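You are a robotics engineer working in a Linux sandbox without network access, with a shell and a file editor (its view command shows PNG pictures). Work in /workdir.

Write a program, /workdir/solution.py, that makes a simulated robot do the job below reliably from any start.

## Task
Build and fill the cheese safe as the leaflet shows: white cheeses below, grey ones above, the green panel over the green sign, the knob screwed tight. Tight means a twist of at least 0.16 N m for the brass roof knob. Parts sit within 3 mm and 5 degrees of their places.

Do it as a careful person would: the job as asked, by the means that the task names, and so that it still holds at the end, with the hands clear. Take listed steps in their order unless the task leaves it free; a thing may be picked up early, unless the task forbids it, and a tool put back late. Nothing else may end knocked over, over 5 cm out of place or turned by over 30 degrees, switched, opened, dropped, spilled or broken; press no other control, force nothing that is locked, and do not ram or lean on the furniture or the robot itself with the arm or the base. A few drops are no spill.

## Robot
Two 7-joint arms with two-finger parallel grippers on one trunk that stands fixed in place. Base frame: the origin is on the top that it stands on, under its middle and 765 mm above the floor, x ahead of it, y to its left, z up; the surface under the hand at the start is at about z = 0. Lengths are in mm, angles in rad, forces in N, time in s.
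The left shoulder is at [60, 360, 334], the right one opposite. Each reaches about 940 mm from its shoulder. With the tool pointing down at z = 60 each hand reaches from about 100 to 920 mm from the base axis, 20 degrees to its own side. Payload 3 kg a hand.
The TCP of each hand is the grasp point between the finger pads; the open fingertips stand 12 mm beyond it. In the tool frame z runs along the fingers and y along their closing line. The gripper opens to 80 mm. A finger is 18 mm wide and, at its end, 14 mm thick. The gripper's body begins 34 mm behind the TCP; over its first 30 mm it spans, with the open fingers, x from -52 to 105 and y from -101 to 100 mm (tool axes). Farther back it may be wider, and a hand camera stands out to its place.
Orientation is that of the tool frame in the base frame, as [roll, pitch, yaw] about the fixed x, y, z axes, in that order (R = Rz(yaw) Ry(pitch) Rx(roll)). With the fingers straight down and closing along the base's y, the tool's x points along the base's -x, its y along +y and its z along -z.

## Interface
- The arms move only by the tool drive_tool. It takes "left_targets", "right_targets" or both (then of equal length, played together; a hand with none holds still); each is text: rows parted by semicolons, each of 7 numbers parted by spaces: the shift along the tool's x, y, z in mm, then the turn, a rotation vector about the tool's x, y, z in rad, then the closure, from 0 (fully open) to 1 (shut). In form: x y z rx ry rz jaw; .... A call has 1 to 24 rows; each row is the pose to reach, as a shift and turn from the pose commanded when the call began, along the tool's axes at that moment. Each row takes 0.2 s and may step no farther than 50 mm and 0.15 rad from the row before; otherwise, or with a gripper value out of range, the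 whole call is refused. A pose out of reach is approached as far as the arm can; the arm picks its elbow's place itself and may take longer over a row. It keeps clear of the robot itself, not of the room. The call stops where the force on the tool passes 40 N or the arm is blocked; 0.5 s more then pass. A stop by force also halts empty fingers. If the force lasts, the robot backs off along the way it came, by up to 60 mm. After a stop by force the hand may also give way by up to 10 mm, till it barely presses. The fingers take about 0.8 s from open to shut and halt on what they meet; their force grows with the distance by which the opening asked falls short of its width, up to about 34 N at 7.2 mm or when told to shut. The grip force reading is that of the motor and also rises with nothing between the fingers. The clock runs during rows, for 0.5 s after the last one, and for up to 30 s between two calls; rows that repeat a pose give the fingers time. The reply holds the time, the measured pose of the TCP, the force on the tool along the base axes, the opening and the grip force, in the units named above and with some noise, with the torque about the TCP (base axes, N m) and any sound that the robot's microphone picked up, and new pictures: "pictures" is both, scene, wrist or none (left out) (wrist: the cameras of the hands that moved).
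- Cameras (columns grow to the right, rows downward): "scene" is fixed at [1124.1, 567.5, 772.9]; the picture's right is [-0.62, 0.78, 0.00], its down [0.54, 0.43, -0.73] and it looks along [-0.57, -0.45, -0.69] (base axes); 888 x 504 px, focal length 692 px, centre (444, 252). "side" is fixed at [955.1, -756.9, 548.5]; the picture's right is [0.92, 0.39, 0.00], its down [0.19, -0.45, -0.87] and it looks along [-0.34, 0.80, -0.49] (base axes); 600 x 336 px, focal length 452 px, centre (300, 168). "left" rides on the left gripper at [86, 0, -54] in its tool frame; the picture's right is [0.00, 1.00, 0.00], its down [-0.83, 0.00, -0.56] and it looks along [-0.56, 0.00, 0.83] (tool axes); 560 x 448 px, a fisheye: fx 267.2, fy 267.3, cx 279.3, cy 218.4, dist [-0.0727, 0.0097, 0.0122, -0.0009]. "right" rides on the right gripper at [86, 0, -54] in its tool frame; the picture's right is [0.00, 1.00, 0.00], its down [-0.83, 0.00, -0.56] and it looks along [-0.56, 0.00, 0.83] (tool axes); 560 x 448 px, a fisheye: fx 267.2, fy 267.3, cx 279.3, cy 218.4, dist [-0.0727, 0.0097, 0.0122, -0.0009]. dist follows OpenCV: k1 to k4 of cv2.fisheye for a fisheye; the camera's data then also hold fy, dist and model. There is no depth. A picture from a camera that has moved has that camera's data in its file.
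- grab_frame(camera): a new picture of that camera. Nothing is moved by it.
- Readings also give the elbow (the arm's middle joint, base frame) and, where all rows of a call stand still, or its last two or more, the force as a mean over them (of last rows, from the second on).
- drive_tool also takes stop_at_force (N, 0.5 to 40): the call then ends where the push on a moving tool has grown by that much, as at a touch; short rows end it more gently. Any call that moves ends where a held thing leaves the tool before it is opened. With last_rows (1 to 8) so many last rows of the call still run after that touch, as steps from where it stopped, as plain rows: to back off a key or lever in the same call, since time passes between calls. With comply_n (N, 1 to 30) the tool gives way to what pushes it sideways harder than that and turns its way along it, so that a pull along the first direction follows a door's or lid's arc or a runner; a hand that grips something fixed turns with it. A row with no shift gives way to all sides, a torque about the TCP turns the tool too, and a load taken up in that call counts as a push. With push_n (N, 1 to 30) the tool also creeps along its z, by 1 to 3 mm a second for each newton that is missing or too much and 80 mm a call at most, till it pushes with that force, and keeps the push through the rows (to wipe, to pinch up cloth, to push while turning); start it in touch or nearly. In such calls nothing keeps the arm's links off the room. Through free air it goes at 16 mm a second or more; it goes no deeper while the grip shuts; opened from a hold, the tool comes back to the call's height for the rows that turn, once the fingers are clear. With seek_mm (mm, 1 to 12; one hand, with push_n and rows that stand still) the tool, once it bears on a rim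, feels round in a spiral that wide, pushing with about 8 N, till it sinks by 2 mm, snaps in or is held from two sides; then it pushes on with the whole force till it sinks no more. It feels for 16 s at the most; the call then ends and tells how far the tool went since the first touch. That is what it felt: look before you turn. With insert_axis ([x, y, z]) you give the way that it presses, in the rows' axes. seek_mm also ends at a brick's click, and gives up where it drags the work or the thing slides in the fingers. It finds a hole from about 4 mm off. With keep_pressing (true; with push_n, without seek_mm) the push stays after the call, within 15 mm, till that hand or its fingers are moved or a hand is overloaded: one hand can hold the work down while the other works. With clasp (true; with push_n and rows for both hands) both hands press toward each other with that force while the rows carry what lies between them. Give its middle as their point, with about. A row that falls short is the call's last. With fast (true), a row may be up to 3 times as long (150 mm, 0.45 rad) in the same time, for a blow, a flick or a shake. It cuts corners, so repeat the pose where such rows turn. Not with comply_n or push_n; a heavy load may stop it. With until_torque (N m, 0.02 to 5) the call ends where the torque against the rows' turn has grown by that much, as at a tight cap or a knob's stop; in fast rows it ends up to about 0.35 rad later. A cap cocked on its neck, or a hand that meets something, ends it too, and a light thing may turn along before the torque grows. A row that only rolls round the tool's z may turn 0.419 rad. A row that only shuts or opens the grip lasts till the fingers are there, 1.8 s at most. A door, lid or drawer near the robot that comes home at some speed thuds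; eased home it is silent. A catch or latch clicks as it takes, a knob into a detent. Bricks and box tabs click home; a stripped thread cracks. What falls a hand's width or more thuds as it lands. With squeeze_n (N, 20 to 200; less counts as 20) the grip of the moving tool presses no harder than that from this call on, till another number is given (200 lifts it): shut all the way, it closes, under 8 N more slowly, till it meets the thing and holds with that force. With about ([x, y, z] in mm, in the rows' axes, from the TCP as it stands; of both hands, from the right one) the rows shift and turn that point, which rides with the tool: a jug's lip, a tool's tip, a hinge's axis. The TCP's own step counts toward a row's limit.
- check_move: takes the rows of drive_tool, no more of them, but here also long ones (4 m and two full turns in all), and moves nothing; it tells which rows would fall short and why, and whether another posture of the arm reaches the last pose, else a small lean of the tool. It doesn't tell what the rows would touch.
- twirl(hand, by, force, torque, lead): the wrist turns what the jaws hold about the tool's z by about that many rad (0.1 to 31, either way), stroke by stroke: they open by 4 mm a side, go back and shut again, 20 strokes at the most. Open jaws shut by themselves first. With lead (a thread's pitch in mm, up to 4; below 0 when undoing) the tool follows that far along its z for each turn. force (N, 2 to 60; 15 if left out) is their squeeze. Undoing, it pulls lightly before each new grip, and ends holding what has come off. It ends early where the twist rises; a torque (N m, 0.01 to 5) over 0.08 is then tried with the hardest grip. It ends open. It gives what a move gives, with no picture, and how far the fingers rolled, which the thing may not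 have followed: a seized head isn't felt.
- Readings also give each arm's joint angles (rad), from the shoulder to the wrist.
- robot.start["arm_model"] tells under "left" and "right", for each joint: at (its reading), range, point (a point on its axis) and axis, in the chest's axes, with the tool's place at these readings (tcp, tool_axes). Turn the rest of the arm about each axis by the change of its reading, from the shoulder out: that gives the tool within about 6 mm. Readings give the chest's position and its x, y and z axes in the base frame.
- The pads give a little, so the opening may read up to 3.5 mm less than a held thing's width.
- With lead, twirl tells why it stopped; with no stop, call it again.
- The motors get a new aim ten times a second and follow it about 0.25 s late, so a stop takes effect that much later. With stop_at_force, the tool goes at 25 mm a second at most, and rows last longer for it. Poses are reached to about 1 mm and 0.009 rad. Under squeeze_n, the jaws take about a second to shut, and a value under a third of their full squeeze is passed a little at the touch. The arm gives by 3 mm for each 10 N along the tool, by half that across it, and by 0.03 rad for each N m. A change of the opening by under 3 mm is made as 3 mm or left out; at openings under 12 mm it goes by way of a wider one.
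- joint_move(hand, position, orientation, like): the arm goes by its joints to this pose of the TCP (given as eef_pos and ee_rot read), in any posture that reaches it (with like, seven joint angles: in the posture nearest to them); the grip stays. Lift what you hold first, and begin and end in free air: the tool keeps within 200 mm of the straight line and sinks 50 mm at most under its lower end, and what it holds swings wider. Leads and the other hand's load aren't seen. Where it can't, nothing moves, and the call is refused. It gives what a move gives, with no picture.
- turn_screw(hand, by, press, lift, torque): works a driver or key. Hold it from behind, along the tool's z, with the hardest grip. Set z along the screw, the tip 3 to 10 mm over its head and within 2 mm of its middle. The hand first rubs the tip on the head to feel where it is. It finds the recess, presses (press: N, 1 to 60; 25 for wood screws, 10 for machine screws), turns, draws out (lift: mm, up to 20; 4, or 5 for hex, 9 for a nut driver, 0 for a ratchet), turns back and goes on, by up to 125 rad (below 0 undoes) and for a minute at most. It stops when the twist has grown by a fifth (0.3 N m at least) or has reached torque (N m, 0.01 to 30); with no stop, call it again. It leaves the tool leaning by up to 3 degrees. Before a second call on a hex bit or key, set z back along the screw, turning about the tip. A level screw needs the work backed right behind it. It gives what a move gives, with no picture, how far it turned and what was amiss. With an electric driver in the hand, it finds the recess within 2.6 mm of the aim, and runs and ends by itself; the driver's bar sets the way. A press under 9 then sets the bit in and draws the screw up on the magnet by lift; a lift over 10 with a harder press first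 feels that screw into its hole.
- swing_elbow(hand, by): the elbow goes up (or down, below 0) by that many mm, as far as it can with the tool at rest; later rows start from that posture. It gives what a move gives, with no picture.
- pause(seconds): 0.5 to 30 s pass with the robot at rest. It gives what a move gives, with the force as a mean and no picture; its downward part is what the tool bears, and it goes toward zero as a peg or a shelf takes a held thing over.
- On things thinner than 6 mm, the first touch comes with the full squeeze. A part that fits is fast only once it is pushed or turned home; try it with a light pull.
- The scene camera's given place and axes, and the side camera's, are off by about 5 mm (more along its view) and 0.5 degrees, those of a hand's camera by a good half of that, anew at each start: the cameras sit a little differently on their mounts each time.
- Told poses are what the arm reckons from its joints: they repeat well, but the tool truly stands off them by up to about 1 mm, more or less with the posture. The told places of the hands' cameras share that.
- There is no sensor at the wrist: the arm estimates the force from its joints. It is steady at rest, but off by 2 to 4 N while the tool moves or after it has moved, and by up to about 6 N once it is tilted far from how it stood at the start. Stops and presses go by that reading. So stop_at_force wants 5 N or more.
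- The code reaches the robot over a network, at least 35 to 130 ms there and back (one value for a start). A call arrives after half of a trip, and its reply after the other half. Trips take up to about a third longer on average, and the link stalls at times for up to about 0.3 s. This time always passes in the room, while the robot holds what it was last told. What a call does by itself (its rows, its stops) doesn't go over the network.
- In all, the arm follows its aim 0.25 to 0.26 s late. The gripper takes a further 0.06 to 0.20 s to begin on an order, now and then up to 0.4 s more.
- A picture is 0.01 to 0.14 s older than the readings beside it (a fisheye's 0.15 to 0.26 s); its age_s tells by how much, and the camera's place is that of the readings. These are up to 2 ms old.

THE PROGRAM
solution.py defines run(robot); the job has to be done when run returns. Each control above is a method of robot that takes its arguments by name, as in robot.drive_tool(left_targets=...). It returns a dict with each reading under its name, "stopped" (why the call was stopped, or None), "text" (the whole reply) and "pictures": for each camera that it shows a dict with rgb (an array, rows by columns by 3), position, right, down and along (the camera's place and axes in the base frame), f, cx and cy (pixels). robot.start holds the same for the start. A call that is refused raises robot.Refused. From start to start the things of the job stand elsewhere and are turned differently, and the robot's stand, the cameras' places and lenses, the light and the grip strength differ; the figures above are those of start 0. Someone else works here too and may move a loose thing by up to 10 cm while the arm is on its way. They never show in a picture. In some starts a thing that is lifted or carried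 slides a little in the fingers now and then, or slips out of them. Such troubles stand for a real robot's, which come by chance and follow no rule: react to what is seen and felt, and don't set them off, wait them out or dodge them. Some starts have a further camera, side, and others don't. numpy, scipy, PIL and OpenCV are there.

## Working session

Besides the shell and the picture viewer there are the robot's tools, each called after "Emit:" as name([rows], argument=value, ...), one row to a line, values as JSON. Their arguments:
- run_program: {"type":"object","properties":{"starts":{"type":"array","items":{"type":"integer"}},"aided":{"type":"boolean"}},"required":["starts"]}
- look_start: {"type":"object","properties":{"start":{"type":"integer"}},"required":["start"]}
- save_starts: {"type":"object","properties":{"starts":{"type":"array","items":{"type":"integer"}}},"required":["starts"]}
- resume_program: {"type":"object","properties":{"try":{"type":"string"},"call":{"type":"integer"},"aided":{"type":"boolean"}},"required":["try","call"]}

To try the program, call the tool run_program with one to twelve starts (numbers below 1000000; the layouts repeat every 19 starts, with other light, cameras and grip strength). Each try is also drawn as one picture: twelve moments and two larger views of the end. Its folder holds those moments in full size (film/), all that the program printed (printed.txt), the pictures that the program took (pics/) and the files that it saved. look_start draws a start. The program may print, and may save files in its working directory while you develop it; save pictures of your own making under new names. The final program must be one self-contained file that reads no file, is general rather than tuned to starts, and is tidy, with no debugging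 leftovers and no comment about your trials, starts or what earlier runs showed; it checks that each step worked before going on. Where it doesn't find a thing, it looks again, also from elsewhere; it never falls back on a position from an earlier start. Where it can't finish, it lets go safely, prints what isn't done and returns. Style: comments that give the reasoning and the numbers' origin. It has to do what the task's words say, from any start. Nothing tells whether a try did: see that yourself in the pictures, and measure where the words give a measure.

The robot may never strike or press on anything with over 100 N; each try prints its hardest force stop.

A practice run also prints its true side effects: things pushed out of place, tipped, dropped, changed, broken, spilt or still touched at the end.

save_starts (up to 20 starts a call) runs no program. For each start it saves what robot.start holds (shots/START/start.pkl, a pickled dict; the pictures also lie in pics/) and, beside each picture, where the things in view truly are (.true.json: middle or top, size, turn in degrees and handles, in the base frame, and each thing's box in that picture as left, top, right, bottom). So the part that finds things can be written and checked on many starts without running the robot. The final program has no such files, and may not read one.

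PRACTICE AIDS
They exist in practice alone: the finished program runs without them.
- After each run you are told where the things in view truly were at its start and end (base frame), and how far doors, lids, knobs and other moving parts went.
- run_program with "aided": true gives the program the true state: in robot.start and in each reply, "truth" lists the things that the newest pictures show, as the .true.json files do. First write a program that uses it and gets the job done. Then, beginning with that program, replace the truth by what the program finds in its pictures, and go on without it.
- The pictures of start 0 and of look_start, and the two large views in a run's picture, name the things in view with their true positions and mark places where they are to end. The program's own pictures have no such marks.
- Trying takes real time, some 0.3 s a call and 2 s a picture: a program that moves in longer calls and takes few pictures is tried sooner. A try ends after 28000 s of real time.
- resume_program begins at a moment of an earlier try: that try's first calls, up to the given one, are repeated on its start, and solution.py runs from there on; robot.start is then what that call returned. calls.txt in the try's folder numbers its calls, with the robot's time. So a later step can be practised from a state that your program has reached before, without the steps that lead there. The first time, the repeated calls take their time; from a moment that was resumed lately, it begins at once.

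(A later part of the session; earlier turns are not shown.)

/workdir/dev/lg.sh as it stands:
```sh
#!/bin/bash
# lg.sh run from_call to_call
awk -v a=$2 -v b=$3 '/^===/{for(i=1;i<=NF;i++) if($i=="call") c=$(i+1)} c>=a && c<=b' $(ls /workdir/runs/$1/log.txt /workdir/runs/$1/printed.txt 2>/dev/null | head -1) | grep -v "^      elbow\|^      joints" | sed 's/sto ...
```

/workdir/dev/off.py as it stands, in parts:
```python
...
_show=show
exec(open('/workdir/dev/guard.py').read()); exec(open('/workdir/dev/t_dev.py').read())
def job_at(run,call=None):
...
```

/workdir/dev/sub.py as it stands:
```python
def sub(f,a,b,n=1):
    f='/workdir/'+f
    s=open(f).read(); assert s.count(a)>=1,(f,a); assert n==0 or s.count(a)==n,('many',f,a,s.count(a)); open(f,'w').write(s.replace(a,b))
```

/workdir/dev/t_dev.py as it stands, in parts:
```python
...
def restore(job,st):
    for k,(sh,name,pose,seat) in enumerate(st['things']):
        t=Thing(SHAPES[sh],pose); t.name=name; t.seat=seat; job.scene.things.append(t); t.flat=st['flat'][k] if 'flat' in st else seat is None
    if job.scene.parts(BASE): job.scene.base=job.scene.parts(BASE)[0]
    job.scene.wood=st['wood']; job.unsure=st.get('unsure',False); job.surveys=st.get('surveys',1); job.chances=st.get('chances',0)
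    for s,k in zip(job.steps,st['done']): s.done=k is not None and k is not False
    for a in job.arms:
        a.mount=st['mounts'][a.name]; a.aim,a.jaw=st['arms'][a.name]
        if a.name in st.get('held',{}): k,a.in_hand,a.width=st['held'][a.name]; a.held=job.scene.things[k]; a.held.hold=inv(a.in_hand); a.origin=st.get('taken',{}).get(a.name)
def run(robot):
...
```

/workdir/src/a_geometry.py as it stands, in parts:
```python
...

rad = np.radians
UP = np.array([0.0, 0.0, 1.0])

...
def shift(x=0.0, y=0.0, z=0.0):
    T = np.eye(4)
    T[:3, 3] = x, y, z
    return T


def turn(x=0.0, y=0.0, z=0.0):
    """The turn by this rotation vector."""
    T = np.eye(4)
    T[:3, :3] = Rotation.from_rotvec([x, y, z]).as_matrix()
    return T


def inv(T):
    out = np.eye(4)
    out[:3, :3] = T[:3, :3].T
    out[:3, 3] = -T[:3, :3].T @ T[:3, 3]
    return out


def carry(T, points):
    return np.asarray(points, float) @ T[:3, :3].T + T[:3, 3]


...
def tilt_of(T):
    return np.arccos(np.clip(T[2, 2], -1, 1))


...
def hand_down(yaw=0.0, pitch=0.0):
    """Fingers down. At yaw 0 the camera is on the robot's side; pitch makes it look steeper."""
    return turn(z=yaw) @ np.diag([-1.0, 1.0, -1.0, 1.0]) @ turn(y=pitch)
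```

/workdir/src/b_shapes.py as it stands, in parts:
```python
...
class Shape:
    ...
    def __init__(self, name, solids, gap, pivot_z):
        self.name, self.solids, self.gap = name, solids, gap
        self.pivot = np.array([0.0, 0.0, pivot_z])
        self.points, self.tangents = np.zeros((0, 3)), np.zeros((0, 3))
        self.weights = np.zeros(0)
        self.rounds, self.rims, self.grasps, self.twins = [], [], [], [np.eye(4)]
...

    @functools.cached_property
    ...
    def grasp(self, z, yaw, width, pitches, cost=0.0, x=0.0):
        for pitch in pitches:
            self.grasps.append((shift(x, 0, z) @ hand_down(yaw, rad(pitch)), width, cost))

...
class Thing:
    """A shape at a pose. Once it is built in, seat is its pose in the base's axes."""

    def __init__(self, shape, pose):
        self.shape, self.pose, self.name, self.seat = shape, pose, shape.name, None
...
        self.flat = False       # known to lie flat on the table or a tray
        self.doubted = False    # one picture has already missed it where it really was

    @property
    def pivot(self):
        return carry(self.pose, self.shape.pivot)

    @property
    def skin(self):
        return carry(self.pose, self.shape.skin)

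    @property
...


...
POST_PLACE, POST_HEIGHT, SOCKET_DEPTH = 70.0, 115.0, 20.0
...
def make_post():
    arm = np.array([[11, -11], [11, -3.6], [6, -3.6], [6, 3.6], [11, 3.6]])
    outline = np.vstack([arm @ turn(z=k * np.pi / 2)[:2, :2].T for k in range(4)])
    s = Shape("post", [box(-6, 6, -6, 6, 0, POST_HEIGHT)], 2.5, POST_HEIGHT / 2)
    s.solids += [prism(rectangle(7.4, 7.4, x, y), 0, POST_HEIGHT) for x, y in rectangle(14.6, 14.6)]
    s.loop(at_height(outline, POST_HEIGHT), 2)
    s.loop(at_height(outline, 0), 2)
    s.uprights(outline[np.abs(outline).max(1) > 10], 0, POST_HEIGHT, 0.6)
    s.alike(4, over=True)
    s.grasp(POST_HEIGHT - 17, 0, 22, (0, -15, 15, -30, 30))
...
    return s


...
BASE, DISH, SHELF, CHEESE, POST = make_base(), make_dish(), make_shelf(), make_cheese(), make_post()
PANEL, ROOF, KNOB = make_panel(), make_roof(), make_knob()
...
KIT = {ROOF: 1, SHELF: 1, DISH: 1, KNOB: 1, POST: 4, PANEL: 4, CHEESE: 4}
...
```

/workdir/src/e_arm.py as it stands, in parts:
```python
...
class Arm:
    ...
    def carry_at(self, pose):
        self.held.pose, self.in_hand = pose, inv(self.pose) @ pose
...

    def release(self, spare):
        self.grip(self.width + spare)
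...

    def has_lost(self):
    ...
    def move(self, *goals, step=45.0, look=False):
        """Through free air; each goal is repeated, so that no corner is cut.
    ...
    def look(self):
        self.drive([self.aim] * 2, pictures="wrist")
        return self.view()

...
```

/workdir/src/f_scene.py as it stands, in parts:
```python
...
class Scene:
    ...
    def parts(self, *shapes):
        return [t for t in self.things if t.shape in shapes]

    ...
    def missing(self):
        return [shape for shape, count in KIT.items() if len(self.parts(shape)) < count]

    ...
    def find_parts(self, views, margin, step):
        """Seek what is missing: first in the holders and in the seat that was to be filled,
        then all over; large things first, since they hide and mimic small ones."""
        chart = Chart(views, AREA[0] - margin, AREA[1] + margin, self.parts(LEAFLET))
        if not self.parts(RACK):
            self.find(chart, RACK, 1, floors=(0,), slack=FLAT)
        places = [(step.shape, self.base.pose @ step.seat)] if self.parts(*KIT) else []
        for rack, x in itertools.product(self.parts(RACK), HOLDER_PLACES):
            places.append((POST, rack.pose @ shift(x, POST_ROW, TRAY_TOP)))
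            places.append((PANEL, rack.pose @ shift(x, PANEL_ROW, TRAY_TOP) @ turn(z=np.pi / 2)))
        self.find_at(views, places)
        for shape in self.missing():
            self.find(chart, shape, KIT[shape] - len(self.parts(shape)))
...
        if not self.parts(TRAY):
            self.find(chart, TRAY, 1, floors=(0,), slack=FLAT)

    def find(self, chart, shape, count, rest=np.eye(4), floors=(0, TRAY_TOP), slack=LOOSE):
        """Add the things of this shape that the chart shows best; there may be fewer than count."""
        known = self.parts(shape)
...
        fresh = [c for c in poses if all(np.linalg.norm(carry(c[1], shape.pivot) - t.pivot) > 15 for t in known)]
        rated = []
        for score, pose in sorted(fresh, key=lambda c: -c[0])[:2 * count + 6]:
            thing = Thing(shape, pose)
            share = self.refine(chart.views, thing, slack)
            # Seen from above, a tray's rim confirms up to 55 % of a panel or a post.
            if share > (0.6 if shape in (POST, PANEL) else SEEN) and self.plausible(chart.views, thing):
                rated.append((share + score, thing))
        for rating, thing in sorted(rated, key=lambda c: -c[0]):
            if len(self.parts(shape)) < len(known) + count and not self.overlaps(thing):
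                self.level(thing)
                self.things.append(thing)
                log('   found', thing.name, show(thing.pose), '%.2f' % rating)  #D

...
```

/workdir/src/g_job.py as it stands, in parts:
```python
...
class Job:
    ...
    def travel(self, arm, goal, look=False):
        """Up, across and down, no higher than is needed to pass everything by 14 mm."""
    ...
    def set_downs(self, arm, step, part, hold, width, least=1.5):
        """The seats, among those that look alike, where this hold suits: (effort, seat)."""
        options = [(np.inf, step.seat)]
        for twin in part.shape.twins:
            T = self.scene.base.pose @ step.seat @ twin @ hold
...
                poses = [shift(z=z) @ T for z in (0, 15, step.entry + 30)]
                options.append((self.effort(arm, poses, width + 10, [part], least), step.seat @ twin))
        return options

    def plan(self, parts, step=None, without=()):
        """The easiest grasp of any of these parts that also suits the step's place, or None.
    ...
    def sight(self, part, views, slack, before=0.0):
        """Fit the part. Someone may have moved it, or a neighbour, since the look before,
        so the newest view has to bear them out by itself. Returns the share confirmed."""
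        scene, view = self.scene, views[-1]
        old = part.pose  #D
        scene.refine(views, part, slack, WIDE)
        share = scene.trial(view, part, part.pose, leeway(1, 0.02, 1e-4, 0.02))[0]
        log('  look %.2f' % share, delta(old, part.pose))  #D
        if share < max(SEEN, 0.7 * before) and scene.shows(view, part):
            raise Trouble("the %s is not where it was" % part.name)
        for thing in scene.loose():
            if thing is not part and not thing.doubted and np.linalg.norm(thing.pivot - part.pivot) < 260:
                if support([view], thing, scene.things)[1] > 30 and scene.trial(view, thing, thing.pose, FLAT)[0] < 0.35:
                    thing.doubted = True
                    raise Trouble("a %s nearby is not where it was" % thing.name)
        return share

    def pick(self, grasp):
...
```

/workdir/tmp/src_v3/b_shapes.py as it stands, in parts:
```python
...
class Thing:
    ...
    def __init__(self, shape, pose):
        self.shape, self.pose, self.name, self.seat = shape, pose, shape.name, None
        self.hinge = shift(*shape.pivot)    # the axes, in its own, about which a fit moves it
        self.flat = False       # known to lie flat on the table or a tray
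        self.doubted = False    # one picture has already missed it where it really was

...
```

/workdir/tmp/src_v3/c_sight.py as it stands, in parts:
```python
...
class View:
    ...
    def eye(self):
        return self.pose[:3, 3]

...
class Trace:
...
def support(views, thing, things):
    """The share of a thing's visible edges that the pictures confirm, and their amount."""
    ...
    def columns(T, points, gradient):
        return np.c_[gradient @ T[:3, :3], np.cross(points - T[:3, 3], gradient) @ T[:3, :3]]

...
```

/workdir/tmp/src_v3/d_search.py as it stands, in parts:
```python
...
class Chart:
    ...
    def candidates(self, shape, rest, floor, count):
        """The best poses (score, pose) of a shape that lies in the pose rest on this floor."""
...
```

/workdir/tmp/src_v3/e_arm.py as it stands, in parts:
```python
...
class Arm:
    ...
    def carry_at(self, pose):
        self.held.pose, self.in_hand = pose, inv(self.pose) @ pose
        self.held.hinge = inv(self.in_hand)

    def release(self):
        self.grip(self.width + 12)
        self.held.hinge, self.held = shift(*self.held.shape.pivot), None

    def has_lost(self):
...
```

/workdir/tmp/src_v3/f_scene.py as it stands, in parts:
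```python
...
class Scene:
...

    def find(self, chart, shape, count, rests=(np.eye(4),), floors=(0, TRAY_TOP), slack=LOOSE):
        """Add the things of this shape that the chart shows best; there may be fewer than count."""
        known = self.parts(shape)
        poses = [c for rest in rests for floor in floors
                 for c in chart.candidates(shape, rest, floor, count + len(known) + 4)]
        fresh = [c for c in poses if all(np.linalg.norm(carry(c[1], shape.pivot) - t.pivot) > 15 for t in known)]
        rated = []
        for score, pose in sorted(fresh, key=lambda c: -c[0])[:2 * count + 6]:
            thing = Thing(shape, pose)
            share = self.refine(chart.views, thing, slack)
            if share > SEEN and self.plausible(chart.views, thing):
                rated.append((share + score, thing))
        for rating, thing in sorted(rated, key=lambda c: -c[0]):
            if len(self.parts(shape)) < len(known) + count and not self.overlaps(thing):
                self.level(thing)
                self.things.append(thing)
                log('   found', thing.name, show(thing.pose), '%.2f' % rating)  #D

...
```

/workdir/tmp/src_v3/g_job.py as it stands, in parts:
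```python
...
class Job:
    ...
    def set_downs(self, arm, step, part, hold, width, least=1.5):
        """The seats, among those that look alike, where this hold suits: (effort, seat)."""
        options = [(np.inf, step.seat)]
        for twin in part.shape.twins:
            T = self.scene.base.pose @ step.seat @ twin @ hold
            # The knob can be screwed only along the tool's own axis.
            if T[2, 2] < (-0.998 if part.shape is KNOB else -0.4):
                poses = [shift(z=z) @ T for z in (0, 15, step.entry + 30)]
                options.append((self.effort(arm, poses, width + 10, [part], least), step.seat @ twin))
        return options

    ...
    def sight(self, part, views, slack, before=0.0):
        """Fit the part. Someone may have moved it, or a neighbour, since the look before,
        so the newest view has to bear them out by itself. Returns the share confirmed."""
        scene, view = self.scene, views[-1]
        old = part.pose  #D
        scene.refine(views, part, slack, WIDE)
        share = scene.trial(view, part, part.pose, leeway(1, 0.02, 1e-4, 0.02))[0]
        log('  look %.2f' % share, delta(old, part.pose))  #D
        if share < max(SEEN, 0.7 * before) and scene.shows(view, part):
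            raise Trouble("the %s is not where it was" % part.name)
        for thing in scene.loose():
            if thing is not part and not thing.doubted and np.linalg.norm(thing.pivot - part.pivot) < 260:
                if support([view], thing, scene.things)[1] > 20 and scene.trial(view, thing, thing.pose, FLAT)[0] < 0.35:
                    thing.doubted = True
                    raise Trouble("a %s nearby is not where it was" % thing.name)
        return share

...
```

```bash
cd /workdir; cat > tmp/ed.py <<'E'
exec(open('dev/sub.py').read())
sub('src/b_shapes.py','''        self.hinge = shift(*shape.pivot)    # the axes, in its own, about which a fit moves it
''','''        self.hold = None        # while it is held: the tool's pose in its axes
''')
sub('src/b_shapes.py','''    @property
    def skin(self):
        return carry(self.pose, self.shape.skin)
''','''    @property
    def skin(self):
        return carry(self.pose, self.shape.skin)

    @property
    def hinge(self):
        """The axes, in its own, along which a fit moves it: the hand's, or else level ones."""
        return inv(self.pose) @ shift(*self.pivot) if self.hold is None else self.hold
''')
sub('src/b_shapes.py','''        self.rounds, self.rims, self.grasps, self.twins = [], [], [], [np.eye(4)]
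''','''        self.rounds, self.rims, self.grasps, self.twins = [], [], [], [np.eye(4)]
        self.fallen = None      # how it lies on a level floor once it has toppled
''')
sub('src/b_shapes.py','''    s.grasp(POST_HEIGHT - 17, 0, 22, (0, -15, 15, -30, 30))
''','''    s.grasp(POST_HEIGHT - 17, 0, 22, (0, -15, 15, -30, 30))
    # A hand that leans by 45 degrees can take it lying and stand it up; 6 mm over the post's
    # middle the fingertips clear the floor.
    s.fallen = shift(z=11) @ turn(y=np.pi / 2) @ shift(*-s.pivot)
    s.grasp(POST_HEIGHT - 22, 0, 22, (-45,), x=-6)
''')
sub('src/e_arm.py','''        self.held.hinge = inv(self.in_hand)
''','''        self.held.hold = inv(self.in_hand)
''')
sub('src/e_arm.py','''        self.held.hinge, self.held = shift(*self.held.shape.pivot), None
''','''        self.held.hold = self.held = None
''')
sub('src/f_scene.py','''            self.find(chart, shape, KIT[shape] - len(self.parts(shape)))
''','''            self.find(chart, shape, KIT[shape] - len(self.parts(shape)))
            if shape in self.missing() and shape.fallen is not None:
                self.find(chart, shape, KIT[shape] - len(self.parts(shape)), shape.fallen)
''')
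sub('src/f_scene.py','count, rests=(np.eye(4),), floors','count, rest=np.eye(4), floors')
sub('src/f_scene.py','''        poses = [c for rest in rests for floor in floors
                 for c in chart.candidates(shape, rest, floor, count + len(known) + 4)]
''','''        poses = [c for floor in floors for c in chart.candidates(shape, rest, floor, count + len(known) + 4)]
''')
sub('src/g_job.py','''            # The knob can be screwed only along the tool's own axis.
            if T[2, 2] < (-0.998 if part.shape is KNOB else -0.4):
''','''            # The knob can be screwed only along the tool's own axis; a close fit needs a steep look.
            if tilt_of(T @ turn(x=np.pi)) < rad(3.6 if part.shape is KNOB else 40 if step.play < 1 else 66):
''')
sub('src/g_job.py','support([view], thing, scene.things)[1] > 20 and','support([view], thing, scene.things)[1] > 30 and')
sub('dev/t_dev.py','a.held.hinge=inv(a.in_hand)','a.held.hold=inv(a.in_hand)')
E
python tmp/ed.py; grep -n "hinge" src/*.py | cut -c1-170; python - <<'E'
import json
pre='''
post=min(job.scene.parts(POST),key=lambda t:t.pivot[0]); arm=job.left
g=job.plan([post]); job.pick(g)
job.travel(arm,shift(430,165,150)@hand_down(0.5,0.5)); arm.move(shift(430,165,98)@hand_down(0.5,0.5)); arm.release(40); arm.move(shift(z=100)@arm.aim)
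job.scene.things.remove(post); job.unsure=True
for s in job.steps[:6]: s.done=True
'''
json.dump({"steps":10,"resume":["024_start42",162],"budget":330,"pre":pre},open('tmp/cfg.json','w'))
E
python dev/build.py guard.py t_dev.py
```

```text
src/b_shapes.py:105:    def hinge(self):
src/c_sight.py:142:    slack: {thing: how far it may be off, in mm and rad along its hinge's six axes}.
src/c_sight.py:167:                rows[:, block[thing]] = columns(thing.pose @ thing.hinge, points, gradient)
src/c_sight.py:178:                thing.pose = thing.pose @ thing.hinge @ shift(*s[:3]) @ turn(*s[3:]) @ inv(thing.hinge)
src/g_job.py:334:        log('  held %.2f' % fits[0][0], delta(inv(arm.pose) @ was @ part.hinge, inv(arm.pose) @ pose @ part.hinge), 'SLID %.2f' % share if pose is not fi
1916 lines
```

Emit:
resume_program(try="024_start42", call=162)

```text
start 42: the program crashed; ended at 355 s after 2 calls; force stops 0; side effects: none; picture: runs/029_start42/film.png
truly, at the start (base frame, mm): cheese safe base middle [641.0, 9.0, 14.0], turned 87.0 degrees; goat cheese dish middle [674.0, -198.0, 26.0], turned 89.0 degrees; cheese safe shelf middle [653.0, -337.0, 48.0], turned 89.0 degrees; white goat cheese middle [732.0, 444.0, 19.0], turned -92.0 degrees; white goat cheese middle [504.0, 241.0, 19.0], turned 101.0 degrees; ash goat cheese middle [604.0, 246.0, 19.0], turned 89.0 degrees; ash goat cheese middle [392.0, 410.0, 16.0], turned -144.0 degrees; grooved corner post middle [685.0, 304.0, 66.0], turned 89.0 degrees; grooved corner post middle [605.0, 306.0, 66.0], turned 89.0 degrees; grooved corner post middle [525.0, 308.0, 66.0], turned 89.0 degrees; grooved corner post middle [445.0, 309.0, 66.0], turned 89.0 degrees; plain gauze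 panel middle [447.0, 413.0, 55.0], turned 89.0 degrees; plain gauze panel middle [527.0, 412.0, 55.0], turned 89.0 degrees; plain gauze panel middle [687.0, 408.0, 55.0], turned 89.0 degrees; green gauze panel middle [607.0, 410.0, 55.0], turned 89.0 degrees; cheese safe roof middle [438.0, -299.0, 36.0], turned 6.0 degrees
truly, at the end (base frame, mm): cheese safe base middle [640.0, 9.0, 14.0], turned 87.0 degrees; goat cheese dish middle [641.0, 8.0, 41.0], turned 87.0 degrees; cheese safe shelf middle [641.0, 9.0, 63.0], turned 87.0 degrees; white goat cheese middle [639.0, -22.0, 42.0], turned 175.0 degrees; white goat cheese middle [642.0, 39.0, 42.0], turned -29.0 degrees; ash goat cheese middle [639.0, -22.0, 85.0], turned -95.0 degrees; ash goat cheese middle [392.0, 410.0, 16.0], turned -144.0 degrees; grooved corner post middle [685.0, 304.0, 66.0], turned 89.0 degrees; grooved corner post middle [605.0, 306.0, 66.0], turned 89.0 degrees; grooved corner post middle [525.0, 308.0, 66.0], turned 89.0 degrees; grooved corner post middle [445.0, 309.0, 66.0], turned 89.0 degrees; plain gauze panel middle [447.0, 413.0, 55.0], turned 89.0 degrees; plain gauze panel middle [527.0, 412.0, 55.0], turned 89.0 degrees; plain gauze panel middle [687.0, 408.0, 55.0], turned 89.0 degrees; green gauze panel middle [607.0, 410.0, 55.0], turned 89.0 degrees; cheese safe roof middle [438.0, -299.0, 36.0], turned 6.0 degrees
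solution.py:32: RuntimeWarning: overflow encountered in matmul
  out[:3, 3] = -T[:3, :3].T @ T[:3, 3]
solution.py:255: RuntimeWarning: overflow encountered in matmul
  return inv(self.pose) @ shift(*self.pivot) if self.hold is None else self.hold
solution.py:255: RuntimeWarning: invalid value encountered in matmul
  return inv(self.pose) @ shift(*self.pivot) if self.hold is None else self.hold
solution.py:625: RuntimeWarning: invalid value encountered in matmul
  thing.pose = thing.pose @ thing.hinge @ shift(*s[:3]) @ turn(*s[3:]) @ inv(thing.hinge)
done 5/16 real 4 calls 164 []

Traceback (most recent call last):
  File "solution.py", line 1881, in run
    try: last=run2(robot)
              ~~~~^^^^^^^
  File "solution.py", line 1908, in run2
    if cfg.get('pre'): exec(cfg['pre'],{**globals(),**locals()})
                       ~~~~^^^^^^^^^^^^^^^^^^^^^^^^^^^^^^^^^^^^^
  File "<string>", line 3, in <module>
  File "solution.py", line 1587, in pick
    share = self.sight(part, views, FLAT if part.flat else leeway(3, 0.02, 0.02, 0.05))
  File "solution.py", line 1572, in sight
    raise Trouble("the %s is not where it was" % part.name)
<run_path>.Trouble: the post is not where it was
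```

```bash
cd /workdir; bash dev/lg.sh 029_start42 0 999 150 | grep -v "safe 0\|touch r" | tail -75
```

```text
plan post None left [444.9 309.4 8.] yaw -1.1 tilt 0.0 hand 6.] yaw -1.1 tilt 0.0 open 38 cost 0.4
 look 0.00 [-0.3 0.3 0.] [-0. -0. 0.1]
done 5/16 real 4 calls 164 []
```

```bash
cd /workdir; cat > tmp/ed.py <<'E'
exec(open('dev/sub.py').read())
sub('src/b_shapes.py','''        """The axes, in its own, along which a fit moves it: the hand's, or else level ones."""
        return inv(self.pose) @ shift(*self.pivot) if self.hold is None else self.hold
''','''        """The axes along which a fit moves it: the hand's, or else level ones."""
        return shift(*self.pivot) if self.hold is None else self.pose @ self.hold
''')
sub('src/c_sight.py','columns(thing.pose @ thing.hinge, points','columns(thing.hinge, points')
sub('src/c_sight.py','thing.pose = thing.pose @ thing.hinge @ shift(*s[:3]) @ turn(*s[3:]) @ inv(thing.hinge)','thing.pose = thing.hinge @ shift(*s[:3]) @ turn(*s[3:]) @ inv(thing.hinge) @ thing.pose')
sub('src/a_geometry.py','''def inv(T):
    out = np.eye(4)
    out[:3, :3] = T[:3, :3].T
    out[:3, 3] = -T[:3, :3].T @ T[:3, 3]
    return out


''','')
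sub('src/a_geometry.py','rad = np.radians\n','rad, inv = np.radians, np.linalg.inv\n')
sub('src/g_job.py','inv(arm.pose) @ was @ part.hinge, inv(arm.pose) @ pose @ part.hinge','inv(arm.pose) @ was @ part.hold, inv(arm.pose) @ pose @ part.hold')
E
python tmp/ed.py; python dev/build.py guard.py t_dev.py
```

```text
1909 lines
```

Emit:
resume_program(try="024_start42", call=162)

```text
start 42: the program ran to its end; ended at 700 s after 168 calls; force stops 0; side effects: none; picture: runs/030_start42/film.png
truly, at the start (base frame, mm): cheese safe base middle [641.0, 9.0, 14.0], turned 87.0 degrees; goat cheese dish middle [674.0, -198.0, 26.0], turned 89.0 degrees; cheese safe shelf middle [653.0, -337.0, 48.0], turned 89.0 degrees; white goat cheese middle [732.0, 444.0, 19.0], turned -92.0 degrees; white goat cheese middle [504.0, 241.0, 19.0], turned 101.0 degrees; ash goat cheese middle [604.0, 246.0, 19.0], turned 89.0 degrees; ash goat cheese middle [392.0, 410.0, 16.0], turned -144.0 degrees; grooved corner post middle [685.0, 304.0, 66.0], turned 89.0 degrees; grooved corner post middle [605.0, 306.0, 66.0], turned 89.0 degrees; grooved corner post middle [525.0, 308.0, 66.0], turned 89.0 degrees; grooved corner post middle [445.0, 309.0, 66.0], turned 89.0 degrees; plain gauze panel middle [447.0, 413.0, 55.0], turned 89.0 degrees; plain gauze panel middle [527.0, 412.0, 55.0], turned 89.0 degrees; plain gauze panel middle [687.0, 408.0, 55.0], turned 89.0 degrees; green gauze panel middle [607.0, 410.0, 55.0], turned 89.0 degrees; cheese safe roof middle [438.0, -299.0, 36.0], turned 6.0 degrees
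truly, at the end (base frame, mm): cheese safe base middle [640.0, 9.0, 14.0], turned 87.0 degrees; goat cheese dish middle [641.0, 8.0, 41.0], turned 87.0 degrees; cheese safe shelf middle [641.0, 9.0, 63.0], turned 87.0 degrees; white goat cheese middle [639.0, -22.0, 42.0], turned 175.0 degrees; white goat cheese middle [642.0, 39.0, 42.0], turned -29.0 degrees; ash goat cheese middle [639.0, -22.0, 85.0], turned -95.0 degrees; ash goat cheese middle [392.0, 410.0, 16.0], turned -144.0 degrees; grooved corner post middle [714.0, 75.0, 66.0], turned 87.0 degrees; grooved corner post middle [574.0, 82.0, 66.0], turned 87.0 degrees; grooved corner post middle [707.0, -65.0, 66.0], turned -3.0 degrees; grooved corner post middle [452.0, 176.0, 11.0], turned 119.0 degrees; plain gauze panel middle [447.0, 413.0, 55.0], turned 89.0 degrees; plain gauze panel middle [527.0, 412.0, 55.0], turned 89.0 degrees; plain gauze panel middle [687.0, 408.0, 55.0], turned 89.0 degrees; green gauze panel middle [607.0, 410.0, 55.0], turned 89.0 degrees; cheese safe roof middle [438.0, -299.0, 36.0], turned 6.0 degrees
done 9/16 real 358 calls 331 ['no post can be reached@252', 'no post can be reached@268', 'no post can be reached@284', 'no post can be reached@300', 'no post can be reached@314', 'no post can be reached@330']
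```

```bash
cd /workdir; bash dev/lg.sh 030_start42 0 999 150 | grep -v "safe 0\|touch r" | tail -75
```

```text
plan post None left [444.9 309.4 8.] yaw -1.1 tilt 0.0 hand 6.] yaw -1.1 tilt 0.0 open 38 cost 0.4
 look 0.82 [-0.3 0.2 0.] [-0. -0. -0.]
 look 0.84 [0.3 0. 0.] [-0. 0. 0.]
 between 0.86 [-0.1 0. 0.] [-0.2 0.5 -0.6]
 grip 22.0 21.8 [-0.3 1. -0.4]
 held 0.85 [-0.6 0.6 -0.] [0.3 0.2 0.] 
=== take_stock call 175 t 375 real 23
 tried [0.28]
 found post [401.6 148.1 11.] yaw 28.8 tilt 90.0 1.11
=== advance post call 192 t 404 real 54
plan post for seat left [524.4 307.8 8.] yaw -1.3 tilt 0.0 hand] yaw -91.3 tilt 15.0 open 38 cost 1.8
 look 0.82 [0.6 -0.4 0.] [0. -0. -0.2]
 look 0.69 [-0. -0.2 0.] [0. -0. -0.2]
 between 0.76 [-0.2 1.2 0.] [0.8 0.1 0.5]
 grip 22.0 22.0 [0.5 1.7 0.9]
 held 0.79 [0.7 0.6 0.] [0.1 -0. -0.2] 
 held 0.85 [0.1 0.1 -0.] [0. 0. -0.1] 
 held 0.83 [0. 0. -0.] [0. 0. -0.1] 
 settled [0. 0. 23.1] [-0.1 0.1 -0.]
 down: h -0.3 [-1. 1.1 4.9]
 check 0.76 free 0.77 [2.4 -0.3 -0.6] [0.3 -1.5 -0.3]
=== advance post call 211 t 456 real 102
plan post for seat left [684.5 304.5 8.] yaw -2.8 tilt 0.0 hand 6.] yaw -2.8 tilt 0.0 open 38 cost 0.3
 look 0.85 [0.6 0. 0.] [-0. 0. 1.7]
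 look 0.87 [0.5 0.1 0.] [-0. 0. 0.1]
 between 0.81 [0.2 0.2 0.] [-0.1 0.8 -0.6]
 grip 22.0 22.1 [0. 0.8 -0.1]
 held 0.78 [-1.2 0.5 -0.1] [-0. 0.4 -0.] 
 held 0.82 [-0. 0.1 -0.1] [0. 0.2 -0.] 
 held 0.83 [-0. 0. -0.] [-0. 0.1 -0.] 
 settled [0.1 -0. 23.3] [0.2 0.2 -0.1]
 down: h -0.3 [1. 1.9 -0.4]
 check 0.89 free 0.89 [-0.2 -0.1 0.2] [0.2 -0.1 0.3]
=== advance post call 229 t 495 real 145
plan post for seat left [604.4 306.2 8.] yaw -1.2 tilt 0.0 hand 6.] yaw -1.2 tilt 0.0 open 38 cost 0.3
 look 0.81 [0.1 0.3 0.] [-0. 0. 0.2]
 look 0.84 [0.6 -0. 0.] [-0. 0. -0.1]
 between 0.82 [0.1 -0.1 0.] [-0.1 0.8 -0.5]
 grip 22.0 22.7 [0.2 0.8 2.]
 held 0.78 [-1.1 0.6 -0.1] [0. 0.4 0.] 
 held 0.85 [-0. 0.1 -0.1] [0.1 0.2 0.] 
 held 0.87 [-0.1 -0. -0.] [0. 0.1 0.] 
 settled [0.1 -0.6 22.6] [-0.1 -0.1 -0.1]
 down: h -0.7 [-1. 0.2 0.8]
 check 0.85 free 0.85 [-0.6 -0.7 -0.6] [0. 0.3 0.4]
=== advance post call 252 t 541 real 203
post: no post can be reached; looking again.
=== take_stock call 252 t 541 real 203
=== advance post call 268 t 570 real 232
post: no post can be reached; looking again.
=== take_stock call 268 t 570 real 232
=== advance post call 284 t 605 real 266
post: no post can be reached; looking again.
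=== take_stock call 284 t 605 real 266
=== advance post call 300 t 636 real 300
post: no post can be reached; looking again.
=== take_stock call 300 t 636 real 300
=== advance post call 314 t 667 real 328
post: no post can be reached; looking again.
=== take_stock call 314 t 667 real 329
=== advance post call 330 t 700 real 357
post: no post can be reached; looking again.
=== take_stock call 330 t 700 real 357
BUDGET call 331
done 9/16 real 358 calls 331 ['no post can be reached@252', 'no post can be reached@268', 'no post can be reached@284', 'no post can be reached@300', 
```

```bash
cd /workdir && wc -l src/*.py dev/*.py && cat tmp/cfg.json && ls runs | tail -12
```

```text
   141 src/a_geometry.py
   299 src/b_shapes.py
   188 src/c_sight.py
   123 src/d_search.py
   235 src/e_arm.py
   296 src/f_scene.py
   551 src/g_job.py
    23 dev/allplans.py
     6 dev/build.py
    46 dev/data.py
    76 dev/dims.py
    30 dev/e1.py
    36 dev/e2.py
    36 dev/e3.py
    67 dev/e4.py
    15 dev/guard.py
    16 dev/held.py
     6 dev/helpers.py
    16 dev/mont.py
    76 dev/off.py
     3 dev/sub.py
    59 dev/t_dev.py
    20 dev/t_far.py
    20 dev/t_knob.py
    24 dev/t_reach.py
    17 dev/t_survey.py
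    41 dev/vis.py
    52 dev/xlib.py
  2518 total
{"steps": 10, "resume": ["024_start42", 162], "budget": 330, "pre": "\npost=min(job.scene.parts(POST),key=lambda t:t.pivot[0]); arm=job.left\ng=job.plan([post]); job.pick(g)\njob.travel(arm,shift(430,165,150)@hand_down(0.5,0.5)); arm.move(shift(430,165,98)@hand_down(0.5,0.5)); arm.release(40); arm.move(shift(z=100)@arm.aim)\njob.scene.things.remove(post); job.unsure=True\nfor s in job.steps[:6]: s.done=True\n"}024_start40
024_start41
024_start42
024_start43
024_start47
024_start50
025_start37
026_start37
027_start42
028_start42
029_start42
030_start42
```

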